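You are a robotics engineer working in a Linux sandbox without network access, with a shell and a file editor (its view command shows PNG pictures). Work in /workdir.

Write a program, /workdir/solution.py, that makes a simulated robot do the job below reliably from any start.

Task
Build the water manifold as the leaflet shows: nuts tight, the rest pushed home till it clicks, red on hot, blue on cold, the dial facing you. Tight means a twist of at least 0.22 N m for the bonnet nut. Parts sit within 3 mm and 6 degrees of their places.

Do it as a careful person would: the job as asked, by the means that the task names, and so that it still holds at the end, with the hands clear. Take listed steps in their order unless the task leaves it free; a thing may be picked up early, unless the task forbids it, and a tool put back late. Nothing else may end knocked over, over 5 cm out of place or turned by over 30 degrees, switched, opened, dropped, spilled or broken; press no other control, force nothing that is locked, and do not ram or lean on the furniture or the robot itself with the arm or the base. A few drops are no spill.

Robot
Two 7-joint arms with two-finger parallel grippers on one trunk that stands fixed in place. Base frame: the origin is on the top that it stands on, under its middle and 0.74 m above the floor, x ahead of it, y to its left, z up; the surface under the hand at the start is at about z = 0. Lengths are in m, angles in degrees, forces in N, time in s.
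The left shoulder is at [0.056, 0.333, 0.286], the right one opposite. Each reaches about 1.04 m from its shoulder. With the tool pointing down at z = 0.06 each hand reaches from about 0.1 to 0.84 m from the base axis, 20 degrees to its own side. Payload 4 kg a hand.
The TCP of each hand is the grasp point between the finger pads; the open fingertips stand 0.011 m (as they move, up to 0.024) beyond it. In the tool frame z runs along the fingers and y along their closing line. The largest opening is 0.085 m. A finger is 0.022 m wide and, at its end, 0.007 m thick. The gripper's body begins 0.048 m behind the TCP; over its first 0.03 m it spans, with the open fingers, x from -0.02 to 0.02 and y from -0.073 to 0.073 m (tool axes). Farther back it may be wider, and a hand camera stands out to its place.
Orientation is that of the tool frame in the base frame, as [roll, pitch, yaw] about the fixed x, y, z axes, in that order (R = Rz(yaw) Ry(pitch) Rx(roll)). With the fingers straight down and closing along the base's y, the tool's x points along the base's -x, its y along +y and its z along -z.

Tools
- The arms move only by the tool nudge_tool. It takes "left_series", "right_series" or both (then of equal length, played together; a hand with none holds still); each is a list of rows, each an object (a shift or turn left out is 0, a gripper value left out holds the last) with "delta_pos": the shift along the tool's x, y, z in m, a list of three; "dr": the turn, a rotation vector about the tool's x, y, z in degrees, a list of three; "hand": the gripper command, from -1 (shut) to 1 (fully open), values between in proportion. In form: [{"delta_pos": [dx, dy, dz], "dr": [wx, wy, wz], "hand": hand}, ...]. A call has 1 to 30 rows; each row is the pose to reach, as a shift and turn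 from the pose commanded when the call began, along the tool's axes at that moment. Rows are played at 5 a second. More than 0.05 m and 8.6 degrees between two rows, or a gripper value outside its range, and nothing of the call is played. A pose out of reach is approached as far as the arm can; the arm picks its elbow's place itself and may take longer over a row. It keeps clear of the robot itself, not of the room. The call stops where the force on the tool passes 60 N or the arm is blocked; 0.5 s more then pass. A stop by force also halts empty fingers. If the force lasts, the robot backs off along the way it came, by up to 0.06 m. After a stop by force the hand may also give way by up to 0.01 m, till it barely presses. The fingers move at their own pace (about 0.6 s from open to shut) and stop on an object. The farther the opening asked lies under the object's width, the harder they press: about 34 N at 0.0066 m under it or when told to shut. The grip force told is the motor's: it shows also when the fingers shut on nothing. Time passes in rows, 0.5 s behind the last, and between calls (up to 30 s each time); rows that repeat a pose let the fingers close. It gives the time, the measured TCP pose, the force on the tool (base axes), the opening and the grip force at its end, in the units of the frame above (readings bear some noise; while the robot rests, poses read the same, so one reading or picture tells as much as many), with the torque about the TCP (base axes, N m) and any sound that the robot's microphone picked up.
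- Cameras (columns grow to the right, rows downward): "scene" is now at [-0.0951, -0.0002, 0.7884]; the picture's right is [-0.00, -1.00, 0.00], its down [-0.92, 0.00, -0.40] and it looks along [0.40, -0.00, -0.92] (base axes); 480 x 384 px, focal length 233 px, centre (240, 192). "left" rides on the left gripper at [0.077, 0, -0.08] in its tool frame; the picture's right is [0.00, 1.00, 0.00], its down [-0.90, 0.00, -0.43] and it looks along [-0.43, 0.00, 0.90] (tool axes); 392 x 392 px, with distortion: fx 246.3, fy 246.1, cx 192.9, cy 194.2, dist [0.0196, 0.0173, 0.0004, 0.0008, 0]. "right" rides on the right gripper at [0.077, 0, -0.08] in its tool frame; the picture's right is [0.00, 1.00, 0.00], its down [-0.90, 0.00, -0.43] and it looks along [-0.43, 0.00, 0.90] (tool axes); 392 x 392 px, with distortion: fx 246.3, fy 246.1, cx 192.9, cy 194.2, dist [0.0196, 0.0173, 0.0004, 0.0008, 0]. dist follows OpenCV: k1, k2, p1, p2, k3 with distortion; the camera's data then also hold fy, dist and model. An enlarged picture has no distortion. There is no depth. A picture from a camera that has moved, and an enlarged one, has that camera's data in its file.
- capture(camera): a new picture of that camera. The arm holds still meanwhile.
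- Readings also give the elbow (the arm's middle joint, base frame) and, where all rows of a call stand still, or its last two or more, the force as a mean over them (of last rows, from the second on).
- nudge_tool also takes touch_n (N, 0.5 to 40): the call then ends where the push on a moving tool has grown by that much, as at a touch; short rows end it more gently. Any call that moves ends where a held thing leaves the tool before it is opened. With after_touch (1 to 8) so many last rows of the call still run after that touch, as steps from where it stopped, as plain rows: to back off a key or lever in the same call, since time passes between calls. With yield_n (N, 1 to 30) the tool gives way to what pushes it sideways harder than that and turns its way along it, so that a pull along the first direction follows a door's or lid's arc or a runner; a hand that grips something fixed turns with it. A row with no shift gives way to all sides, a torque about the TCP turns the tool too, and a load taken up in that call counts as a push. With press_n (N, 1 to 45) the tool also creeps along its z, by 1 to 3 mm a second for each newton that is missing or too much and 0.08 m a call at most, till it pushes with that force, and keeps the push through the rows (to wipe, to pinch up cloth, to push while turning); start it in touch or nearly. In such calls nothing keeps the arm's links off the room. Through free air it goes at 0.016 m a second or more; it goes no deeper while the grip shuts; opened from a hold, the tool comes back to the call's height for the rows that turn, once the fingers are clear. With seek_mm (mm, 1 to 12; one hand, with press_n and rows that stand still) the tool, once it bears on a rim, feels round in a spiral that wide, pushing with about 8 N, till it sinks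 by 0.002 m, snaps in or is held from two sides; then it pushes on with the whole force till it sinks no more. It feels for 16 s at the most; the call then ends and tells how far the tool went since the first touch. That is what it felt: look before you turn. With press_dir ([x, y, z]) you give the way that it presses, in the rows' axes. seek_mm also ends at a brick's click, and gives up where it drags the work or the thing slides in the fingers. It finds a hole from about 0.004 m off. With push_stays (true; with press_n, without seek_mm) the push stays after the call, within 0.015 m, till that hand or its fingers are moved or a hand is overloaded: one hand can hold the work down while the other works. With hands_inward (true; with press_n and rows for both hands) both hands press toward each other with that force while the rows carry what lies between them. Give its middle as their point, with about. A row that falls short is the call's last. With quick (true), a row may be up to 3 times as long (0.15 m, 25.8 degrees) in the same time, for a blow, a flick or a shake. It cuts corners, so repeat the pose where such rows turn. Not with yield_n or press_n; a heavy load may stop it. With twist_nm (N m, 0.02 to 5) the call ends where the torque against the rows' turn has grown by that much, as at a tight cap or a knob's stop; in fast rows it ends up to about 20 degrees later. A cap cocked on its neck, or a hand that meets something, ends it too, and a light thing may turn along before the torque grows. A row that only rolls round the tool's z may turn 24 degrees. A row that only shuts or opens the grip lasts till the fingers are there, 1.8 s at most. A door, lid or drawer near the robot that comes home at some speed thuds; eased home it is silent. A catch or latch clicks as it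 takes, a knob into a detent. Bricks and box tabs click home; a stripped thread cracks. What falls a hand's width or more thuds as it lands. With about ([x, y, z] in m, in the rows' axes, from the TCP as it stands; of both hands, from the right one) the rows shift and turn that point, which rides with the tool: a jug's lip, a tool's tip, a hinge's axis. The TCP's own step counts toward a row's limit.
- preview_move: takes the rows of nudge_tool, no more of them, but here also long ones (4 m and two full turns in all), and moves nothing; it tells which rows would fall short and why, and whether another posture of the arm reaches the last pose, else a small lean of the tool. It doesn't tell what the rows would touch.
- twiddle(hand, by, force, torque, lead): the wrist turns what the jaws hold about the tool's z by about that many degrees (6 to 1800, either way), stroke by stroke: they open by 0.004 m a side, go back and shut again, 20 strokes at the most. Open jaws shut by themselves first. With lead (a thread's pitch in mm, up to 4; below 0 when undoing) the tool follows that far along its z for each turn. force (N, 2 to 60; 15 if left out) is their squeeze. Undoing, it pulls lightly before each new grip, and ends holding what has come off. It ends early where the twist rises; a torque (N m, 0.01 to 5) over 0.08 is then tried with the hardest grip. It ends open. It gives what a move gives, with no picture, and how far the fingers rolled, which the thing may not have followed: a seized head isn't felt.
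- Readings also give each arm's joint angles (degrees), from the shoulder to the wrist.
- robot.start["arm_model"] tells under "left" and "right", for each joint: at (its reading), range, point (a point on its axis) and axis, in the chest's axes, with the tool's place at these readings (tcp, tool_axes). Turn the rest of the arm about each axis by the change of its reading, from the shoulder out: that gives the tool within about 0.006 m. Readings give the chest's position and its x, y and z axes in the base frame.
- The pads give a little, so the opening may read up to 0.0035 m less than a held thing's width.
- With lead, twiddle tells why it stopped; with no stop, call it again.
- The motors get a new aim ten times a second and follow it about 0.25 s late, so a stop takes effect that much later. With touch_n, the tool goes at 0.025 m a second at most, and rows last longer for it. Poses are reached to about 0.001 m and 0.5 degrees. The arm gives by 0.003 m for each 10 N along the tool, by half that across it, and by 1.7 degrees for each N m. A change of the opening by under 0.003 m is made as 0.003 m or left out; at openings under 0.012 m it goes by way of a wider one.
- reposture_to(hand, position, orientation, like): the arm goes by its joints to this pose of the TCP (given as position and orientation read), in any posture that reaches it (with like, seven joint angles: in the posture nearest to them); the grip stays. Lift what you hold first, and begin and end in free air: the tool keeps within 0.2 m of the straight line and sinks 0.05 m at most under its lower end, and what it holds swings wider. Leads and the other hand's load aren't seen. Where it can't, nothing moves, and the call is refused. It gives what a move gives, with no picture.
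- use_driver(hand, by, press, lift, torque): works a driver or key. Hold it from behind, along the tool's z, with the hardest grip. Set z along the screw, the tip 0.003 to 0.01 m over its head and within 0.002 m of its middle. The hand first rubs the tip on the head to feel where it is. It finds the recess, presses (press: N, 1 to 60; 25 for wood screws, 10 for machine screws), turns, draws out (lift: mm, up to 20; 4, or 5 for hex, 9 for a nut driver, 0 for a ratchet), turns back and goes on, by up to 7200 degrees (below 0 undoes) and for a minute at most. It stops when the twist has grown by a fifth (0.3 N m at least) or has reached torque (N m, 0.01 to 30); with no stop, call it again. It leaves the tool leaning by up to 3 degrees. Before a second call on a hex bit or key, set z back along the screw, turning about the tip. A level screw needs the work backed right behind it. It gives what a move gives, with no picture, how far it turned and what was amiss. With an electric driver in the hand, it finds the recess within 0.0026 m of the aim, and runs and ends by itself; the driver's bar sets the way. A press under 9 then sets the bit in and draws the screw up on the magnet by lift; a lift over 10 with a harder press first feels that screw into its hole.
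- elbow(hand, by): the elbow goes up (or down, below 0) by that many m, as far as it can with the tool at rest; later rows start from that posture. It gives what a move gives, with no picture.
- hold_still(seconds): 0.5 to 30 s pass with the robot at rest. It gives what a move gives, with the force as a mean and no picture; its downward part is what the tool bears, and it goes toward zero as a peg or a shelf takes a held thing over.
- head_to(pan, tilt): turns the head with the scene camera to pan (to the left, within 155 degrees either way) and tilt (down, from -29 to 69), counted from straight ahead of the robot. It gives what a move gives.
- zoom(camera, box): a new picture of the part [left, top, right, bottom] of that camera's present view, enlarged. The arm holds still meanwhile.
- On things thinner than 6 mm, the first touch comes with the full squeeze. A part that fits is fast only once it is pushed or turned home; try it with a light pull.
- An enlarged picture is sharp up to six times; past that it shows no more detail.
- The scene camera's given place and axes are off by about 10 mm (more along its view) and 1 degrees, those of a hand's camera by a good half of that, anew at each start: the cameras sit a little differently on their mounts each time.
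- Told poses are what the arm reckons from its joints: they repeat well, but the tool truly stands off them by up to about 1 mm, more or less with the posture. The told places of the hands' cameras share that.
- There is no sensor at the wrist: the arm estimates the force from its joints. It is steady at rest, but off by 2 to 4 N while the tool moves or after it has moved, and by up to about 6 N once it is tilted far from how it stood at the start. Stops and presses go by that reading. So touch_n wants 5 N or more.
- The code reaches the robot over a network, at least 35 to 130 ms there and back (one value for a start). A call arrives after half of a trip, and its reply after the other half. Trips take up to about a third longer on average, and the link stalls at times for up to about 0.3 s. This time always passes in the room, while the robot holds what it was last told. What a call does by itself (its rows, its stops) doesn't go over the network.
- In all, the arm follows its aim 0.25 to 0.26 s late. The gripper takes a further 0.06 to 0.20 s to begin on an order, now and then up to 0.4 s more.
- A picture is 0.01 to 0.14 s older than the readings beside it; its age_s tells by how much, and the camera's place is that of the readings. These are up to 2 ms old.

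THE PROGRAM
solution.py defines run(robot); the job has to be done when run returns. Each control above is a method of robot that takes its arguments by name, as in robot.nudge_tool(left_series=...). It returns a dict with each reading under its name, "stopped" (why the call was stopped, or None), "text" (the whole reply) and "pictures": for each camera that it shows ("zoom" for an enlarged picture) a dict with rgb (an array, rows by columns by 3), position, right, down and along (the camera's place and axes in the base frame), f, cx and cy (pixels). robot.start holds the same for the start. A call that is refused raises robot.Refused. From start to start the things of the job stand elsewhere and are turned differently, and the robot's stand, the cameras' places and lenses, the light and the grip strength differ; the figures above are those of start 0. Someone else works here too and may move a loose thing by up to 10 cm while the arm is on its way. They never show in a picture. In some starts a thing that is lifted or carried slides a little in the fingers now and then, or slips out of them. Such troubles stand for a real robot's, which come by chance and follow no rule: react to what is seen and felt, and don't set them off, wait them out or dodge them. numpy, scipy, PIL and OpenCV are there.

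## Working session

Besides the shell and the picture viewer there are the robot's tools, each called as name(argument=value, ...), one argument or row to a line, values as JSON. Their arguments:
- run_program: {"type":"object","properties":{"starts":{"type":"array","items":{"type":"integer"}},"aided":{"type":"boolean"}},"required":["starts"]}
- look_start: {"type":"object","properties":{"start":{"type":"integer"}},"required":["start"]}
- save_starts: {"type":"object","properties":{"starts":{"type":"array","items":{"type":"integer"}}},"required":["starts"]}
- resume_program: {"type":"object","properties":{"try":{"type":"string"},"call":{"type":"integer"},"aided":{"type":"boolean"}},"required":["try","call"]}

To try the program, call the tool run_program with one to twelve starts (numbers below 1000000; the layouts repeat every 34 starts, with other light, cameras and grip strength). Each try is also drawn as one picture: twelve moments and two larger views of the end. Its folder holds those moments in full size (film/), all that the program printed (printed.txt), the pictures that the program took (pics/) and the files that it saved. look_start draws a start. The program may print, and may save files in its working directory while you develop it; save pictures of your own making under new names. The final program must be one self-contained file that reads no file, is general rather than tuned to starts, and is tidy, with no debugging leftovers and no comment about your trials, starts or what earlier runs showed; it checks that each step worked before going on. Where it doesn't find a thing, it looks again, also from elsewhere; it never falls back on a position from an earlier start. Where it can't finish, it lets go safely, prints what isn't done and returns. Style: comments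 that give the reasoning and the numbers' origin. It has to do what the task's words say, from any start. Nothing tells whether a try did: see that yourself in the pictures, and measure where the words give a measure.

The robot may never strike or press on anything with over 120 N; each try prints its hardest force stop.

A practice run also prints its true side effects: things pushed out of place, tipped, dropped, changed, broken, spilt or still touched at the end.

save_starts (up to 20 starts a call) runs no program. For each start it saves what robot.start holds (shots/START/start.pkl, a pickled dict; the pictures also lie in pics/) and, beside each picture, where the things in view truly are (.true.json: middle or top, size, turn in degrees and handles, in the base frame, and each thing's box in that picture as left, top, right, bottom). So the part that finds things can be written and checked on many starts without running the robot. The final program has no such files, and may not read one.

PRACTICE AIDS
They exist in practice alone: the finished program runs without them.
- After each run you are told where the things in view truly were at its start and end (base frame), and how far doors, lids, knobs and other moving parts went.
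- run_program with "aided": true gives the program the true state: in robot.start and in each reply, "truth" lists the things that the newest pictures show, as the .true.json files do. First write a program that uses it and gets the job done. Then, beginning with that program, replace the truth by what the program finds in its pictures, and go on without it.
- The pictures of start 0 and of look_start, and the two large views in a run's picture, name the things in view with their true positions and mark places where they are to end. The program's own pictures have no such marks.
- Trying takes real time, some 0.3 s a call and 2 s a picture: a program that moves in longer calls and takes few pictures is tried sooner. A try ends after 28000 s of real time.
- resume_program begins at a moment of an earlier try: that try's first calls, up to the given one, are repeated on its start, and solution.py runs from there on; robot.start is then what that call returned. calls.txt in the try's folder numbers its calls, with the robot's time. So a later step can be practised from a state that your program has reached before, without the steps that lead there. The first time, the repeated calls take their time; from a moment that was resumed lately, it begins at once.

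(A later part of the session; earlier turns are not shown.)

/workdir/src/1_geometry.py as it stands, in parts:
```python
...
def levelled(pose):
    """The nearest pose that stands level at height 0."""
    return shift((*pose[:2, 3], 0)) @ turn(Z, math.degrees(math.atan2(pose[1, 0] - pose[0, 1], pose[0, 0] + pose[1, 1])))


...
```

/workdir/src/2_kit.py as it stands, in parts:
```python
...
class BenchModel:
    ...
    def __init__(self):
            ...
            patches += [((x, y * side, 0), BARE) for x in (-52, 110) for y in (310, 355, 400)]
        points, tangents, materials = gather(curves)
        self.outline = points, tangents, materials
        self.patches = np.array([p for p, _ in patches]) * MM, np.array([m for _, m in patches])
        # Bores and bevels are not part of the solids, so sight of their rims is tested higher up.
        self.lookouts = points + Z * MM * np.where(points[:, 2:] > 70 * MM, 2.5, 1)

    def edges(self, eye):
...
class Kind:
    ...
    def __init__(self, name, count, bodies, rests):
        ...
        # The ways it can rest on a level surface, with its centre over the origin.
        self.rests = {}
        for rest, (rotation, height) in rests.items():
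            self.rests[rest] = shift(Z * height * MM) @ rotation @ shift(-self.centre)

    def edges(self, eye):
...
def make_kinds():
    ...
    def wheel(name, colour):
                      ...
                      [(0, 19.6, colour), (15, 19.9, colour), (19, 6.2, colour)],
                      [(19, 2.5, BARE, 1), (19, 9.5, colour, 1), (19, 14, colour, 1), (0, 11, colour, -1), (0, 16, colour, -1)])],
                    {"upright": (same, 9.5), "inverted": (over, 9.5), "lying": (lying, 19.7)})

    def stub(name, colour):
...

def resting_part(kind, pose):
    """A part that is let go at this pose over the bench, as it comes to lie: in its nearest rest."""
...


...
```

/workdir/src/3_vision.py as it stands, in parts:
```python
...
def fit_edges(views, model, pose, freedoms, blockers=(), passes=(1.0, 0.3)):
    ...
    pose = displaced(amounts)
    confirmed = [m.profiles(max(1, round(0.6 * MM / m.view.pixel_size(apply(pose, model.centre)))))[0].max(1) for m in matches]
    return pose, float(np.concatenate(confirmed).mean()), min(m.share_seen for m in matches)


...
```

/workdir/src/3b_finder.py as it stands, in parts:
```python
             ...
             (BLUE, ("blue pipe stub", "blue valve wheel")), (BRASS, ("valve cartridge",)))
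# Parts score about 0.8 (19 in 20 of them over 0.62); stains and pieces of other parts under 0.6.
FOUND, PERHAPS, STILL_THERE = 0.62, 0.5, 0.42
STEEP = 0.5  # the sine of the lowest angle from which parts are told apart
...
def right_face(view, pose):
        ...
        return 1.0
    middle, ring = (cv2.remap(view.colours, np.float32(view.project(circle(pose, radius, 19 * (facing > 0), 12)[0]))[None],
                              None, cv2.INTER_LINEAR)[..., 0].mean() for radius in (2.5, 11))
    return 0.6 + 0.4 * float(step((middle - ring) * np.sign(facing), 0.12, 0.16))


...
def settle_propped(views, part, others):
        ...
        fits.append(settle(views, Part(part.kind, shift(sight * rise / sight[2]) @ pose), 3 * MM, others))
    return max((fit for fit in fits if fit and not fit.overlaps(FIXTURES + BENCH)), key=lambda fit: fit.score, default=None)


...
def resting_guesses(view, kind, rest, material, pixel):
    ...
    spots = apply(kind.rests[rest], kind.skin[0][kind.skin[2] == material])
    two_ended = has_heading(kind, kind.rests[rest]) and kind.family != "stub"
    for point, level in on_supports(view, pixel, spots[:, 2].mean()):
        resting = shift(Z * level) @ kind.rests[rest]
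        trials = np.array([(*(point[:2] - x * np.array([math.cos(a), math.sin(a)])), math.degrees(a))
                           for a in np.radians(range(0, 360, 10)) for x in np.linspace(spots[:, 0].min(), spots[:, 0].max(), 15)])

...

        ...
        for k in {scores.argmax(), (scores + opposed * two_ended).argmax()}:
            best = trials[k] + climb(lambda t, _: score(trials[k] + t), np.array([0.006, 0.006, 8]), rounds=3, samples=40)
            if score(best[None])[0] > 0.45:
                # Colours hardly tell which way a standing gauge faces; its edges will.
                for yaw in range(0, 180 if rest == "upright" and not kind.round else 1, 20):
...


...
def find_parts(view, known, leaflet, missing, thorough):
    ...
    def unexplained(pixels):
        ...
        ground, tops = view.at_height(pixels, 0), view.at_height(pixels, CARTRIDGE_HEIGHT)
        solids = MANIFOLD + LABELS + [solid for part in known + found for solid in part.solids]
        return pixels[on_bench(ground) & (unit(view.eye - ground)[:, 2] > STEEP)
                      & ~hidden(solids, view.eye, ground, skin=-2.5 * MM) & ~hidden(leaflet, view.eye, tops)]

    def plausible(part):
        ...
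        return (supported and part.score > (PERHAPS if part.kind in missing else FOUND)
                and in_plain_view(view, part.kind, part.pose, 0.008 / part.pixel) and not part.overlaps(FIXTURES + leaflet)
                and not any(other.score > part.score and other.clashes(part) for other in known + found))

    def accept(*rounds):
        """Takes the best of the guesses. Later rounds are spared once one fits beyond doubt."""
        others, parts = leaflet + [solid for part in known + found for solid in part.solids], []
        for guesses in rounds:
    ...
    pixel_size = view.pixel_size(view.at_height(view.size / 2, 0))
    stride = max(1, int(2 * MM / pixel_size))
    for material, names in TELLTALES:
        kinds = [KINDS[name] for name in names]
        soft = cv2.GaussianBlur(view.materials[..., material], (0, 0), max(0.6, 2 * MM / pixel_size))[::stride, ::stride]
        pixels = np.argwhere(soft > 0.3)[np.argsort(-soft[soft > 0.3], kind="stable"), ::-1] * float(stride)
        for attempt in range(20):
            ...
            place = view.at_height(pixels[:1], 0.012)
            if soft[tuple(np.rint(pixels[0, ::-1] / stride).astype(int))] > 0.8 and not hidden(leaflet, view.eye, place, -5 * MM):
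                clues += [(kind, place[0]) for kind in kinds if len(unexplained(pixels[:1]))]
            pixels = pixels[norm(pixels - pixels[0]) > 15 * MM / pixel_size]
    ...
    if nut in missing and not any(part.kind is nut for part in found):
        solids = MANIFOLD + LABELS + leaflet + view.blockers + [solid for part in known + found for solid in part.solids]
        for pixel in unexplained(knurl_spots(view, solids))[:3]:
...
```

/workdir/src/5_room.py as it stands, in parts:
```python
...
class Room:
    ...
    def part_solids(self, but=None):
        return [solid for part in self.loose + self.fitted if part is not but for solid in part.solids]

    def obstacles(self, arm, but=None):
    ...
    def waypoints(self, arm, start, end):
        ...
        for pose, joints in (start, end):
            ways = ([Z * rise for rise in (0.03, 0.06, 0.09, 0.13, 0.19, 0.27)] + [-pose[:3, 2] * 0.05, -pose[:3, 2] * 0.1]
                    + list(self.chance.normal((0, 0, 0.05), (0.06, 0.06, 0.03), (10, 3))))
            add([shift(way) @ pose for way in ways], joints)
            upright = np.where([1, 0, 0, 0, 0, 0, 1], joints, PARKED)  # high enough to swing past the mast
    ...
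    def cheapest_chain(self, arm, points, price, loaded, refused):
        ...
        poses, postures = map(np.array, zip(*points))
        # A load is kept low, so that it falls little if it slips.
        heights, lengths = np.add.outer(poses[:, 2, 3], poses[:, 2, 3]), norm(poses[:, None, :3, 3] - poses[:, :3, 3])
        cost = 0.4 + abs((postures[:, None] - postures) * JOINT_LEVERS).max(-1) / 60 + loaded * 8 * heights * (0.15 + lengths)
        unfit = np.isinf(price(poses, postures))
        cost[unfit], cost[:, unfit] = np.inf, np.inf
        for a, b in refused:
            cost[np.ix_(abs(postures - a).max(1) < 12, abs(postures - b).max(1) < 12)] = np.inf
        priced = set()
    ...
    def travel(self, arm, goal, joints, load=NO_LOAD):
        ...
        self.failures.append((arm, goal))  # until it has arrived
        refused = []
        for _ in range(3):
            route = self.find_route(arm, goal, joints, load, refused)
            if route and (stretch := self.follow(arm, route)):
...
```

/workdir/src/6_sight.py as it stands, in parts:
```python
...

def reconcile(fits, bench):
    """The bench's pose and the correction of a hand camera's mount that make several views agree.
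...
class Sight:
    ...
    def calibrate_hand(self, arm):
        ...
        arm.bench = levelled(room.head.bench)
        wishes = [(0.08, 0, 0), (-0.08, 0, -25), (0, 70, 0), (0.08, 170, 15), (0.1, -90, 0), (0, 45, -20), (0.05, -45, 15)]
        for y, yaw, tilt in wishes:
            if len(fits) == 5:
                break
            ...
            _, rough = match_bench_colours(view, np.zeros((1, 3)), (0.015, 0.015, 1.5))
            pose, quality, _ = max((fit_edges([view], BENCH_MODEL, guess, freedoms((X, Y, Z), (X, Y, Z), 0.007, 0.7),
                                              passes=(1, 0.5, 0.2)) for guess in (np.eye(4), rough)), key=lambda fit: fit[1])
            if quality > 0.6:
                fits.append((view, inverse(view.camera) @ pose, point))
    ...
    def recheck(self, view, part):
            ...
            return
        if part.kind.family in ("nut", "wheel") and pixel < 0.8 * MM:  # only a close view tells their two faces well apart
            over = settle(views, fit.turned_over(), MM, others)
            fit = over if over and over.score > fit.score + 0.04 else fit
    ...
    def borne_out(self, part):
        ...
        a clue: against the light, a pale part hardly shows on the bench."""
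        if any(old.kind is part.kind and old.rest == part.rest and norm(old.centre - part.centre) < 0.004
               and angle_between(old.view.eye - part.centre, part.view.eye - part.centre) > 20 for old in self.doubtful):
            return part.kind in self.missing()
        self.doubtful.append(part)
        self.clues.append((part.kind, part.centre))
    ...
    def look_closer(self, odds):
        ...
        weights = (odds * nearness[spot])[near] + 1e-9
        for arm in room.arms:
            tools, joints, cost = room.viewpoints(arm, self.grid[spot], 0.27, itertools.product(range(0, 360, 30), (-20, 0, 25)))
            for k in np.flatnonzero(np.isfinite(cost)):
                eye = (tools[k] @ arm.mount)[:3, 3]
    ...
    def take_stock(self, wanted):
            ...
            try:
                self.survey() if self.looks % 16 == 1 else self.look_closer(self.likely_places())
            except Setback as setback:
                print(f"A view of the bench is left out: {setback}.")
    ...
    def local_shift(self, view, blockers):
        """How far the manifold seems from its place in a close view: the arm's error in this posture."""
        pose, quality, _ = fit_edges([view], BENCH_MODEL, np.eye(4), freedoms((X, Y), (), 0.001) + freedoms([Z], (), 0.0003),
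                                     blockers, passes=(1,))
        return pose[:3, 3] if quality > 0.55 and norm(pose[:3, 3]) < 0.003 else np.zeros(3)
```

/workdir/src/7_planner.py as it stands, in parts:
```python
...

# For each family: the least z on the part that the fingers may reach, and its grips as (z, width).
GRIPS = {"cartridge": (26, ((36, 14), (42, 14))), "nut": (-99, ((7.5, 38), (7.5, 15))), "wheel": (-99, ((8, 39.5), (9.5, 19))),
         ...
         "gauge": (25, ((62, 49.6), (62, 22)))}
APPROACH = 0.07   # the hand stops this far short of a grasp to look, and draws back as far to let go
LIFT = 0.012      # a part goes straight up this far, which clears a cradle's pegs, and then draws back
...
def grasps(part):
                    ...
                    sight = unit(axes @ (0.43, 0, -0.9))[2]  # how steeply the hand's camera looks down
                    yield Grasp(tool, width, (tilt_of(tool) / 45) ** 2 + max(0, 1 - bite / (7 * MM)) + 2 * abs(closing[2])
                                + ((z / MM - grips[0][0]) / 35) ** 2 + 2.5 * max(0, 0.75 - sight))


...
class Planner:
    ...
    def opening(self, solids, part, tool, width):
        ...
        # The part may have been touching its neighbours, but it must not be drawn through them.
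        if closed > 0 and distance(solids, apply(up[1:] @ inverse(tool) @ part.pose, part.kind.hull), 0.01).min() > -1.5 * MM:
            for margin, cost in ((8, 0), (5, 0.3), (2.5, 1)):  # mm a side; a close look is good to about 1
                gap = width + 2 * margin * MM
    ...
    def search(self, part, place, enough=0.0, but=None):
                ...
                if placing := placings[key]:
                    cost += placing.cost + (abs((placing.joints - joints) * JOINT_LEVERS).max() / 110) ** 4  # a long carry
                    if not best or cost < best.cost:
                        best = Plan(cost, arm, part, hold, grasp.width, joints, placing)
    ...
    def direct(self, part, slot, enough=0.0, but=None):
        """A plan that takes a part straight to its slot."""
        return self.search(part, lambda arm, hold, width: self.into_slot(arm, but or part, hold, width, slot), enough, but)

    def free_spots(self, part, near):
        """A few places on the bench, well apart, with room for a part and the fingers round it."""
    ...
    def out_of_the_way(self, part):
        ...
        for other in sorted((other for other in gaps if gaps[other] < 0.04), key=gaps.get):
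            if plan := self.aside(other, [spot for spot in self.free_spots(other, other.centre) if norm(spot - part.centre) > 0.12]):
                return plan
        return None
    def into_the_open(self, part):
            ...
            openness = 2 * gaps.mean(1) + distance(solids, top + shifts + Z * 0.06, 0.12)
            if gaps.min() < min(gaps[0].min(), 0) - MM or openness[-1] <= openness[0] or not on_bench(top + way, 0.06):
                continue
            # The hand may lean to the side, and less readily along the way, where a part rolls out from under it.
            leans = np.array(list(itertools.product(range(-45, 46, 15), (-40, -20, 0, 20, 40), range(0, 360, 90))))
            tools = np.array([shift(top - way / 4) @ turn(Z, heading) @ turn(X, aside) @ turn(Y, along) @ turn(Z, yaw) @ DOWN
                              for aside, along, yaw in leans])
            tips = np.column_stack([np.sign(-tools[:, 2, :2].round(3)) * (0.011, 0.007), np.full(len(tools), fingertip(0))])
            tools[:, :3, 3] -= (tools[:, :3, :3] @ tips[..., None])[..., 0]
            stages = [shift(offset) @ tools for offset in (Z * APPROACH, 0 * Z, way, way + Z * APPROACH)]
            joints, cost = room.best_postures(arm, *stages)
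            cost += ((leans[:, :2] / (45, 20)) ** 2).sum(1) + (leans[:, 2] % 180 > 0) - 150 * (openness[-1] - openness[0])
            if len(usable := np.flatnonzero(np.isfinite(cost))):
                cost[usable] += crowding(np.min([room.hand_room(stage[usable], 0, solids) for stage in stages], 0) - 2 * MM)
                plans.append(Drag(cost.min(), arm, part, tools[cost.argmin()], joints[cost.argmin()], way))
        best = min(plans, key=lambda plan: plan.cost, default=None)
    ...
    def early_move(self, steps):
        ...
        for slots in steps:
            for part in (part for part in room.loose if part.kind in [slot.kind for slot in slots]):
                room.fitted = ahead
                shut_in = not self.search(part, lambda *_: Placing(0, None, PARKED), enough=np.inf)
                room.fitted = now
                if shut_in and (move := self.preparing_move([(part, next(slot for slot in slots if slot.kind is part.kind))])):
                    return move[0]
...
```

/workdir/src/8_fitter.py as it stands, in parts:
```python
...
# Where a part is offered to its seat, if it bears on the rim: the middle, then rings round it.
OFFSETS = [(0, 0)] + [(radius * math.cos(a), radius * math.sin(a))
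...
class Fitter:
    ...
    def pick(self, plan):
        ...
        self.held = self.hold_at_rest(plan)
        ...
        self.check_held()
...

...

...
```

```bash
cd /workdir && cp -r src /tmp/src_031 && python - <<'E'
import sys; sys.path.insert(0,'dev'); from ed import *
sub('1_geometry.py','''    return shift((*pose[:2, 3], 0)) @ turn(Z, math.degrees(math.atan2(pose[1, 0] - pose[0, 1], pose[0, 0] + pose[1, 1])))
''','''    heading = math.degrees(math.atan2(pose[1, 0] - pose[0, 1], pose[0, 0] + pose[1, 1]))
    return shift((*pose[:2, 3], 0)) @ turn(Z, heading)
''')
sub('2_kit.py','''                      [(19, 2.5, BARE, 1), (19, 9.5, colour, 1), (19, 14, colour, 1), (0, 11, colour, -1), (0, 16, colour, -1)])],
''','''                      [(19, 2.5, BARE, 1), (19, 9.5, colour, 1), (19, 14, colour, 1),
                       (0, 11, colour, -1), (0, 16, colour, -1)])],
''')
sub('2_kit.py','''        points, tangents, materials = gather(curves)
        self.outline = points, tangents, materials
        self.patches = np.array([p for p, _ in patches]) * MM, np.array([m for _, m in patches])
        # Bores and bevels are not part of the solids, so sight of their rims is tested higher up.
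        self.lookouts = points + Z * MM * np.where(points[:, 2:] > 70 * MM, 2.5, 1)
''','''        self.outline = gather(curves)
        self.patches = np.array([p for p, _ in patches]) * MM, np.array([m for _, m in patches])
        # Bores and bevels are not part of the solids, so sight of their rims is tested higher up.
        points = self.outline[0]
        self.lookouts = points + Z * MM * np.where(points[:, 2:] > 70 * MM, 2.5, 1)
''')
sub('2_kit.py','''        self.rests = {}
        for rest, (rotation, height) in rests.items():
            self.rests[rest] = shift(Z * height * MM) @ rotation @ shift(-self.centre)
''','''        self.rests = {rest: shift(Z * height * MM) @ rotation @ shift(-self.centre)
                      for rest, (rotation, height) in rests.items()}
''')
sub('2_kit.py','''def resting_part(kind, pose):''','''def solids_of(parts):
    return [solid for part in parts for solid in part.solids]


def resting_part(kind, pose):''')
sub('3_vision.py','''    confirmed = [m.profiles(max(1, round(0.6 * MM / m.view.pixel_size(apply(pose, model.centre)))))[0].max(1) for m in matches]
''','''    centre = apply(pose, model.centre)
    confirmed = [m.profiles(max(1, round(0.6 * MM / m.view.pixel_size(centre))))[0].max(1) for m in matches]
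''')
F='3b_finder.py'
sub(F,'''# Parts score about 0.8 (19 in 20 of them over 0.62); stains and pieces of other parts under 0.6.
''','''# A model laid on its own part scores about 0.8, and on a stain or a piece of another part under 0.6.
''')
sub(F,'''    middle, ring = (cv2.remap(view.colours, np.float32(view.project(circle(pose, radius, 19 * (facing > 0), 12)[0]))[None],
                              None, cv2.INTER_LINEAR)[..., 0].mean() for radius in (2.5, 11))
    return 0.6 + 0.4 * float(step((middle - ring) * np.sign(facing), 0.12, 0.16))
''','''
    def light(radius):
        pixels = view.project(circle(pose, radius, 19 * (facing > 0), 12)[0])
        return cv2.remap(view.colours, np.float32(pixels)[None], None, cv2.INTER_LINEAR)[..., 0].mean()

    return 0.6 + 0.4 * float(step((light(2.5) - light(11)) * np.sign(facing), 0.12, 0.16))
''')
sub(F,'''    return max((fit for fit in fits if fit and not fit.overlaps(FIXTURES + BENCH)), key=lambda fit: fit.score, default=None)
''','''    possible = [fit for fit in fits if fit and not fit.overlaps(FIXTURES + BENCH)]
    return max(possible, key=lambda fit: fit.score, default=None)
''')
sub(F,'''    two_ended = has_heading(kind, kind.rests[rest]) and kind.family != "stub"
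''','''    along = np.linspace(spots[:, 0].min(), spots[:, 0].max(), 15)  # where on the part the pixel may be
    two_ended = has_heading(kind, kind.rests[rest]) and kind.family != "stub"
''')
sub(F,'''for x in np.linspace(spots[:, 0].min(), spots[:, 0].max(), 15)])''','''for x in along])''')
sub(F,'''            best = trials[k] + climb(lambda t, _: score(trials[k] + t), np.array([0.006, 0.006, 8]), rounds=3, samples=40)
''','''            best = trials[k] + climb(lambda t, _: score(trials[k] + t), np.array([0.006, 0.006, 8]),
                                     rounds=3, samples=40)
''')
sub(F,'''        solids = MANIFOLD + LABELS + [solid for part in known + found for solid in part.solids]
''','''        solids = MANIFOLD + LABELS + solids_of(known + found)
''')
sub(F,'''                and in_plain_view(view, part.kind, part.pose, 0.008 / part.pixel) and not part.overlaps(FIXTURES + leaflet)
''','''                and in_plain_view(view, part.kind, part.pose, border=0.008 / part.pixel)
                and not part.overlaps(FIXTURES + leaflet)
''')
sub(F,'''leaflet + [solid for part in known + found for solid in part.solids], []''','''leaflet + solids_of(known + found), []''')
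sub(F,'''        soft = cv2.GaussianBlur(view.materials[..., material], (0, 0), max(0.6, 2 * MM / pixel_size))[::stride, ::stride]
''','''        soft = cv2.GaussianBlur(view.materials[..., material], (0, 0), blur)[::stride, ::stride]
''')
sub(F,'''    stride = max(1, int(2 * MM / pixel_size))
    for material''','''    stride, blur = max(1, int(2 * MM / pixel_size)), max(0.6, 2 * MM / pixel_size)
    for material''')
sub(F,'''            if soft[tuple(np.rint(pixels[0, ::-1] / stride).astype(int))] > 0.8 and not hidden(leaflet, view.eye, place, -5 * MM):
''','''            strength = soft[tuple(np.rint(pixels[0, ::-1] / stride).astype(int))]
            if strength > 0.8 and not hidden(leaflet, view.eye, place, skin=-5 * MM):
''')
sub(F,'''view.blockers + [solid for part in known + found for solid in part.solids]''','''view.blockers + solids_of(known + found)''')
F='5_room.py'
sub(F,'''        return [solid for part in self.loose + self.fitted if part is not but for solid in part.solids]
''','''        return solids_of(part for part in self.loose + self.fitted if part is not but)
''')
sub(F,'''            ways = ([Z * rise for rise in (0.03, 0.06, 0.09, 0.13, 0.19, 0.27)] + [-pose[:3, 2] * 0.05, -pose[:3, 2] * 0.1]
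''','''            ways = ([Z * rise for rise in (0.03, 0.06, 0.09, 0.13, 0.19, 0.27)]
                    + [-pose[:3, 2] * back for back in (0.05, 0.1)]
''')
sub(F,'''        # A load is kept low, so that it falls little if it slips.
        heights, lengths = np.add.outer(poses[:, 2, 3], poses[:, 2, 3]), norm(poses[:, None, :3, 3] - poses[:, :3, 3])
        cost = 0.4 + abs((postures[:, None] - postures) * JOINT_LEVERS).max(-1) / 60 + loaded * 8 * heights * (0.15 + lengths)
''','''        cost = 0.4 + abs((postures[:, None] - postures) * JOINT_LEVERS).max(-1) / 60
        if loaded:  # a load is kept low, so that it falls little if it slips
            places = poses[:, :3, 3]
            cost += 8 * np.add.outer(places[:, 2], places[:, 2]) * (0.15 + norm(places[:, None] - places))
''')
sub(F,'''        refused = []
        for _ in range(3):
''','''        refused = []
        for _ in range(6):
''')
F='6_sight.py'
sub(F,'''def reconcile(fits, bench):''','''# The views that calibrate the left hand's camera, as (y, yaw, tilt); the right one's mirror them.
# Five are taken, and the others stand in for those that can't be had.
CALIBRATION_VIEWS = ((0.08, 0, 0), (-0.08, 0, -25), (0, 70, 0), (0.08, 170, 15), (0.1, -90, 0),
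                     (0, 45, -20), (0.05, -45, 15))


def reconcile(fits, bench):''')
cut(F,'''        wishes = [(0.08''','''            if len(fits) == 5''','''        for y, yaw, tilt in CALIBRATION_VIEWS:
''')
sub(F,'''            pose, quality, _ = max((fit_edges([view], BENCH_MODEL, guess, freedoms((X, Y, Z), (X, Y, Z), 0.007, 0.7),
                                              passes=(1, 0.5, 0.2)) for guess in (np.eye(4), rough)), key=lambda fit: fit[1])
''','''            ways = freedoms((X, Y, Z), (X, Y, Z), 0.007, 0.7)  # the doubt in a hand camera's told pose
            pose, quality, _ = max((fit_edges([view], BENCH_MODEL, guess, ways, passes=(1, 0.5, 0.2))
                                    for guess in (np.eye(4), rough)), key=lambda fit: fit[1])
''')
sub(F,'''        if part.kind.family in ("nut", "wheel") and pixel < 0.8 * MM:  # only a close view tells their two faces well apart
''','''        if part.kind.family in ("nut", "wheel") and pixel < 0.8 * MM:  # only a close view tells their faces apart
''')
sub(F,'''        if any(old.kind is part.kind and old.rest == part.rest and norm(old.centre - part.centre) < 0.004
               and angle_between(old.view.eye - part.centre, part.view.eye - part.centre) > 20 for old in self.doubtful):
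            return part.kind in self.missing()
''','''        for old in self.doubtful:
            if (old.kind is part.kind and old.rest == part.rest and norm(old.centre - part.centre) < 0.004
                    and angle_between(old.view.eye - part.centre, part.view.eye - part.centre) > 20):
                return part.kind in self.missing()
''')
sub(F,'''        for arm in room.arms:
            tools, joints, cost = room.viewpoints(arm, self.grid[spot], 0.27, itertools.product(range(0, 360, 30), (-20, 0, 25)))
''','''        angles = list(itertools.product(range(0, 360, 30), (-20, 0, 25)))
        for arm in room.arms:
            tools, joints, cost = room.viewpoints(arm, self.grid[spot], 0.27, angles)
''')
sub(F,'''        pose, quality, _ = fit_edges([view], BENCH_MODEL, np.eye(4), freedoms((X, Y), (), 0.001) + freedoms([Z], (), 0.0003),
                                     blockers, passes=(1,))
''','''        ways = freedoms((X, Y), (), MM) + freedoms([Z], (), 0.3 * MM)  # the tool stands off by up to 1 mm
        pose, quality, _ = fit_edges([view], BENCH_MODEL, np.eye(4), ways, blockers, passes=(1,))
''')
sub(F,'''                self.survey() if self.looks % 16 == 1 else self.look_closer(self.likely_places())
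''','''                if self.looks % 16 == 1:
                    self.survey()
                else:
                    self.look_closer(self.likely_places())
''')
F='7_planner.py'
cut(F,'''# For each family''','''APPROACH =''','''# For each family, in mm: the least z on the part that the fingers may reach (what is below goes into
# the manifold), and its grips as (z, width). A disc is gripped across its rim or by its two faces.
GRIPS = {"cartridge": (26, [(36, 14), (42, 14)]),
         "nut": (-99, [(7.5, 38), (7.5, 15)]),
         "wheel": (-99, [(8, 39.5), (9.5, 19)]),
         "stub": (-99, [(z, 16) for z in (50, 36, 64, 18, 82)]),
         "arrester": (22, [(z, 26) for z in (54, 40, 68, 80)]),
         "gauge": (25, [(62, 49.6), (62, 22)])}
''')
sub(F,'''                    yield Grasp(tool, width, (tilt_of(tool) / 45) ** 2 + max(0, 1 - bite / (7 * MM)) + 2 * abs(closing[2])
                                + ((z / MM - grips[0][0]) / 35) ** 2 + 2.5 * max(0, 0.75 - sight))
''','''                    cost = ((tilt_of(tool) / 45) ** 2 + max(0, 1 - bite / (7 * MM)) + 2 * abs(closing[2])
                            + ((z / MM - grips[0][0]) / 35) ** 2 + 2.5 * max(0, 0.75 - sight))
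                    yield Grasp(tool, width, cost)
''')
sub(F,'''        if closed > 0 and distance(solids, apply(up[1:] @ inverse(tool) @ part.pose, part.kind.hull), 0.01).min() > -1.5 * MM:
''','''        drawn = apply(up[1:] @ inverse(tool) @ part.pose, part.kind.hull)
        if closed > 0 and distance(solids, drawn, 0.01).min() > -1.5 * MM:
''')
sub(F,'''                    cost += placing.cost + (abs((placing.joints - joints) * JOINT_LEVERS).max() / 110) ** 4  # a long carry
''','''                    swing = abs((placing.joints - joints) * JOINT_LEVERS).max()
                    cost += placing.cost + (swing / 110) ** 4  # on a long carry there is more time to slip
''')
sub(F,'''        return self.search(part, lambda arm, hold, width: self.into_slot(arm, but or part, hold, width, slot), enough, but)
''','''        return self.search(part, lambda arm, hold, width: self.into_slot(arm, but or part, hold, width, slot),
                           enough, but)
''')
sub(F,'''            if plan := self.aside(other, [spot for spot in self.free_spots(other, other.centre) if norm(spot - part.centre) > 0.12]):
''','''            spots = [spot for spot in self.free_spots(other, other.centre) if norm(spot - part.centre) > 0.12]
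            if plan := self.aside(other, spots):
''')
sub(F,'''            tools = np.array([shift(top - way / 4) @ turn(Z, heading) @ turn(X, aside) @ turn(Y, along) @ turn(Z, yaw) @ DOWN
                              for aside, along, yaw in leans])
            tips = np.column_stack([np.sign(-tools[:, 2, :2].round(3)) * (0.011, 0.007), np.full(len(tools), fingertip(0))])
''','''            start = shift(top - way / 4) @ turn(Z, heading)
            tools = np.array([start @ turn(X, aside) @ turn(Y, along) @ turn(Z, yaw) @ DOWN
                              for aside, along, yaw in leans])
            lowest_corners = np.sign(-tools[:, 2, :2].round(3)) * (0.011, 0.007)
            tips = np.column_stack([lowest_corners, np.full(len(tools), fingertip(0))])
''')
sub(F,'''            cost += ((leans[:, :2] / (45, 20)) ** 2).sum(1) + (leans[:, 2] % 180 > 0) - 150 * (openness[-1] - openness[0])
            if len(usable := np.flatnonzero(np.isfinite(cost))):
                cost[usable] += crowding(np.min([room.hand_room(stage[usable], 0, solids) for stage in stages], 0) - 2 * MM)
''','''            cost += ((leans[:, :2] / (45, 20)) ** 2).sum(1) + (leans[:, 2] % 180 > 0) - 150 * gain
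            if len(usable := np.flatnonzero(np.isfinite(cost))):
                spare = np.min([room.hand_room(stage[usable], 0, solids) for stage in stages], 0)
                cost[usable] += crowding(spare - 2 * MM)
''')
sub(F,'''            if gaps.min() < min(gaps[0].min(), 0) - MM or openness[-1] <= openness[0] or not on_bench(top + way, 0.06):
''','''            gain = openness[-1] - openness[0]
            if gaps.min() < min(gaps[0].min(), 0) - MM or gain <= 0 or not on_bench(top + way, 0.06):
''')
sub(F,'''            for part in (part for part in room.loose if part.kind in [slot.kind for slot in slots]):
''','''            slot_for = {slot.kind: slot for slot in reversed(slots)}
            for part in (part for part in room.loose if part.kind in slot_for):
''')
sub(F,'''self.preparing_move([(part, next(slot for slot in slots if slot.kind is part.kind))])):''','''self.preparing_move([(part, slot_for[part.kind])])):''')
F='8_fitter.py'
cut(F,'''OFFSETS = ''','''Held = ''','''OFFSETS = [(0, 0)] + [(radius * MM * math.cos(a), radius * MM * math.sin(a))
                      for radius, first in ((2, 0), (3.5, 45)) for a in np.radians(np.add((0, 180, 90, 270), first))]
# The sway of a fingertip that presses. A stub that has stopped short droops by 4 mm and jams; the
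# first of these places is up for it.
SWAY = np.array([(2, 0), (4, 0), (5, 0), (5, 2), (3, 3), (3, 0), (3, -3), (5, -2), (7, 0), (3, 0),
                 (0, 3), (0, 0), (0, -3), (0, 0)]) * MM

''')
sub(F,'''        arm.play([shift(Z * LIFT) @ tool, *(between(shift(Z * LIFT) @ tool, lifted, share) for share in (0.2, 0.4, 0.7, 1, 1))])
''','''        arm.play([between(shift(Z * LIFT) @ tool, lifted, share) for share in (0, 0.2, 0.4, 0.7, 1, 1)])
''')
sub(F,'''        return Held(arm, part, inverse(arm.pose) @ pose, plan.width, Likeness(view, part.kind, pose), part.rest != LEANING)
''','''        return Held(arm, part, inverse(arm.pose) @ pose, plan.width, Likeness(view, part.kind, pose),
                    sure=part.rest != LEANING)
''')
sub(F,'''            self.held = self.held._replace(hold=inverse(arm.pose) @ slid, sure=sure and score > 0.6 and part.kind.family != "stub")
''','''            sure = sure and score > 0.6 and part.kind.family != "stub"
            self.held = self.held._replace(hold=inverse(arm.pose) @ slid, sure=sure)
''')
sub(F,'''            self.room.go(arm, shift(out * rise) @ placing.goal @ inverse(hold), placing.joints, apply(hold, part.kind.hull))
            view = self.measure_hold()
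            if not self.held.sure or norm(apply(self.held.hold, part.kind.hull) - apply(hold, part.kind.hull)).max() < 0.004:
''','''            load = apply(hold, part.kind.hull)
            self.room.go(arm, shift(out * rise) @ placing.goal @ inverse(hold), placing.joints, load)
            view = self.measure_hold()
            if not self.held.sure or norm(apply(self.held.hold, part.kind.hull) - load).max() < 0.004:
''')
sub(F,'''        ways = (freedoms([slot.out], (), 2.5 * MM if slot.loose else 0.3 * MM) + freedoms(slot.pose[:3, :2].T, (), 0.4 * MM)
                + freedoms((), [Z] * (not slot.kind.round), 0, 8))
''','''        ways = (freedoms([slot.out], (), 2.5 * MM if slot.loose else 0.3 * MM)
                + freedoms(slot.pose[:3, :2].T, (), 0.4 * MM) + freedoms((), [Z] * (not slot.kind.round), 0, 8))
''')
sub(F,'''        if slot.out[2] > 0.5:  # with the fingertips
            tools = [shift(end + Z * fingertip(0)) @ turn(Z, yaw) @ DOWN for yaw in range(0, 360, 15)]
        else:  # with the fingers' sides
            tools = [shift(end + slot.out * 0.011 + Z * (fingertip(0) - 0.01)) @ turn(Z, yaw) @ DOWN for yaw in (0, 180)]
        arm, tool = self.go_above(np.array(tools), 0, slot.part)
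''','''        if slot.out[2] > 0.5:  # with the fingertips
            arm, tool = self.go_above(end + Z * fingertip(0), range(0, 360, 15), 0, slot.part)
        else:  # with the fingers' sides, which are 11 mm from their middle
            arm, tool = self.go_above(end + slot.out * 0.011 + Z * (fingertip(0) - 0.01), (0, 180), 0, slot.part)
''')
sub(F,'''    def go_above(self, tools, gap, part):
        arm, tool, joints''','''    def go_above(self, point, yaws, gap, part):
        """Takes an upright hand to over a point on a fitted part. Returns the arm, and its pose at the point."""
        tools = np.array([shift(point) @ turn(Z, yaw) @ DOWN for yaw in yaws])
        arm, tool, joints''')
sub(F,'''        arm.play([shift(slot.out * back) @ arm.pose for back in (0.015, 0.03, 0.04, 0.04, 0.04)])  # a press aims that deep
''','''        # A press leaves the arm aiming up to 30 mm into the part, so it has that far to go back.
        arm.play([shift(slot.out * back) @ arm.pose for back in (0.015, 0.03, 0.04, 0.04, 0.04)])
''')
sub(F,'''        tools = [shift(apply(slot.pose, Z * 0.071)) @ turn(Z, yaw) @ DOWN for yaw in (90, 270)]
        arm, tool = self.go_above(np.array(tools), gap, slot.part)
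''','''        arm, tool = self.go_above(apply(slot.pose, Z * 0.071), (90, 270), gap, slot.part)
''')
sub(F,'''self.go_above(np.array([shift(grip) @ turn(Z, yaw) @ DOWN for yaw in range(0, 360, 15)]), gap, slot.part)''','''self.go_above(grip, range(0, 360, 15), gap, slot.part)''')
E
dev/build.sh dev/log.py; awk 'length > 120 {print FILENAME":"FNR": "length": "$0}' src/*.py; cat dev/evalfind.py | head -50
```

```text
import sys; sys.path.insert(0,"/workdir/dev")
from viz import *
import core, json, glob
from multiprocessing import Pool
def truth_of(n,D):
    T=list(D['truth'])
    for f in glob.glob(f'/workdir/shots/{n%34}/pics/*.true.json'): T+=json.load(open(f))['things']
    B=levelled(D['bench'][0]); out=[]
    for t in T:
        if t['name'] not in KINDS: continue
        c=apply(inverse(B),np.array(t['centre']))
        if not any(o[0]==t['name'] and norm(o[1]-c)<0.01 for o in out): out.append((t['name'],c,t))
    for name,c in pickle.load(open('/workdir/dev/extra.pkl','rb')).get(n%34,[]):
        if not any(o[0]==name and norm(o[1]-c)<0.02 for o in out): out.append((name,c,None))
    return out
TAGS=('survey','close')
def one(n):
    cv2.setNumThreads(1)
    D=pickle.load(open(f'/workdir/data/{n}.pkl','rb')); T=truth_of(n,D); rec=[]
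    p=D['start']['pictures']['scene']; LF=moved(match_leaflet(View(p,inverse(D['head'])@camera_pose(p),colour_cast(p['rgb']),[]))[1],LEAFLET)
    for i,d in enumerate(D['views']):
        bl=d['blockers']
        if d['tag'] not in TAGS: continue
        v=View(d['pic'],d['camera'],d['cast'],bl); t=time.time(); F=[q for q in find_parts(v,[],LF,list(KINDS.values()),False)[0] if q.score>FOUND]; t=time.time()-t
        used=set()
        for p in F:
            k=[j for j,o in enumerate(T) if o[0]==p.kind.name and norm((o[1]-p.centre)[:2])<0.009]
            used|=set(k); rec.append(dict(n=n,i=i,tag=d['tag'],what='hit' if k else 'false',name=p.kind.name,rest=p.rest,score=p.score,pose=p.pose,c=p.centre,err=(p.centre-T[k[0]][1]) if k else None,t=t))
        for j,o in enumerate(T):
            if j in used: continue
            pts=o[1]+np.array([(0,0,.005),(.02,0,0),(-.02,0,0),(0,.02,0),(0,-.02,0)])
            if v.shows(pts,MANIFOLD).all() and v.frames(o[1]+np.array([(1,0,0),(-1,0,0),(0,1,0),(0,-1,0),(0,0,.6)])*KINDS[o[0]].radius,4).all() and unit(v.eye-o[1])[2]>0.55: rec.append(dict(n=n,i=i,tag=d['tag'],what='miss',name=o[0],c=o[1],t=t,score=0))
    return rec
if __name__=='__main__':
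    N=[int(a) for a in sys.argv[1:]] or [int(f.split('/')[-1][:-4]) for f in glob.glob('/workdir/data/*.pkl')]
    with Pool(2) as P: R=sum(P.map(one,N),[])
    pickle.dump(R,open('/tmp/rec.pkl','wb'))
    for tag in TAGS:
        print(tag,'time',np.mean([r['t'] for r in R if r['tag']==tag]).round(2))
        for name in KINDS:
            Q=[r for r in R if r['tag']==tag and r['name']==name]; H=[r for r in Q if r['what']=='hit']
            e=np.array([r['err'] for r in H]).reshape(-1,3)*1000
            print(f'  {name:17s} hit {len(H):3d} miss {sum(r["what"]=="miss" for r in Q):3d}','score',np.percentile([r['score'] for r in H] or [0],(5,50)).round(2),'err',np.percentile(norm(e[:,:2]) if len(e) else [0],(50,90,100)).round(1),'false',sorted([round(r['score'],2) for r in Q if r['what']=='false'])[::-1][:8])
```

```bash
cd /workdir && python - <<'E'
import ast, re, collections
src=open('dev/core.py').read(); tree=ast.parse(src)
names=collections.Counter(re.findall(r'[A-Za-z_]\w*', src))
for n in ast.walk(tree):
    if isinstance(n,(ast.FunctionDef,ast.ClassDef)) and names[n.name]<2: print('unused def',n.name)
    if isinstance(n,ast.Name) and isinstance(n.ctx,ast.Store) and names[n.id]<2: print('unused name',n.id,n.lineno)
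    if isinstance(n,ast.Attribute) and isinstance(n.ctx,ast.Store) and names[n.attr]<2: print('unused attr',n.attr)
    if isinstance(n,ast.FunctionDef):
        loads={m.id for m in ast.walk(n) if isinstance(m,ast.Name) and isinstance(m.ctx,ast.Load)}
        for m in ast.walk(n):
            if isinstance(m,ast.Name) and isinstance(m.ctx,ast.Store) and m.id not in loads and not m.id.startswith('_'): print('local unused',n.name,m.id,m.lineno)
        for a in n.args.args:
            if a.arg not in loads and not a.arg.startswith('_') and a.arg!='self': print('arg unused',n.name,a.arg)
import builtins
defined={n.name for n in ast.walk(tree) if isinstance(n,(ast.FunctionDef,ast.ClassDef))}|{n.id for n in ast.walk(tree) if isinstance(n,ast.Name) and isinstance(n.ctx,ast.Store)}|{a.arg for n in ast.walk(tree) if isinstance(n,ast.arguments) for a in n.args+n.kwonlyargs+[x for x in (n.vararg,n.kwarg) if x]}|set(dir(builtins))|{(a.asname or a.name) for n in ast.walk(tree) if isinstance(n,(ast.Import,ast.ImportFrom)) for a in n.names}|{n.name for n in ast.walk(tree) if isinstance(n,ast.ExceptHandler)}
print({n.id for n in ast.walk(tree) if isinstance(n,ast.Name)}-defined)
E
timeout 500 python dev/evalfind.py 0 2 2>&1 | tail -20
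```

```text
unused def run
unused def __str__
set()
survey time 5.88
  valve cartridge   hit   5 miss   0 score [0.7  0.78] err [0.9 1.9 2. ] false []
  bonnet nut        hit   3 miss   0 score [0.84 0.86] err [1.8 1.9 1.9] false []
  red valve wheel   hit   2 miss   0 score [0.92 0.93] err [0.7 0.8 0.8] false []
  blue valve wheel  hit   1 miss   1 score [0.88 0.88] err [1.2 1.2 1.2] false []
  red pipe stub     hit   4 miss   0 score [0.92 0.94] err [0.6 0.7 0.7] false []
  blue pipe stub    hit   3 miss   0 score [0.89 0.9 ] err [1.1 1.2 1.2] false []
  hammer arrester   hit   1 miss   0 score [0.8 0.8] err [1.4 1.4 1.4] false []
  pressure gauge    hit   1 miss   0 score [0.81 0.81] err [0.2 0.2 0.2] false []
close time 3.14
  valve cartridge   hit   6 miss   2 score [0.63 0.68] err [0.8 1.1 1.3] false []
  bonnet nut        hit   5 miss   0 score [0.67 0.86] err [0.9 1.2 1.4] false []
  red valve wheel   hit   3 miss   0 score [0.86 0.86] err [0.4 0.7 0.8] false []
  blue valve wheel  hit   3 miss   1 score [0.73 0.77] err [0.6 1.4 1.6] false []
  red pipe stub     hit   4 miss   0 score [0.67 0.73] err [1.1 6.3 8.4] false []
  blue pipe stub    hit   4 miss   1 score [0.66 0.79] err [1.2 1.8 1.8] false [np.float64(0.64)]
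  hammer arrester   hit   1 miss   1 score [0.73 0.73] err [1.2 1.2 1.2] false []
  pressure gauge    hit   0 miss   0 score [0. 0.] err [0. 0. 0.] false []
```

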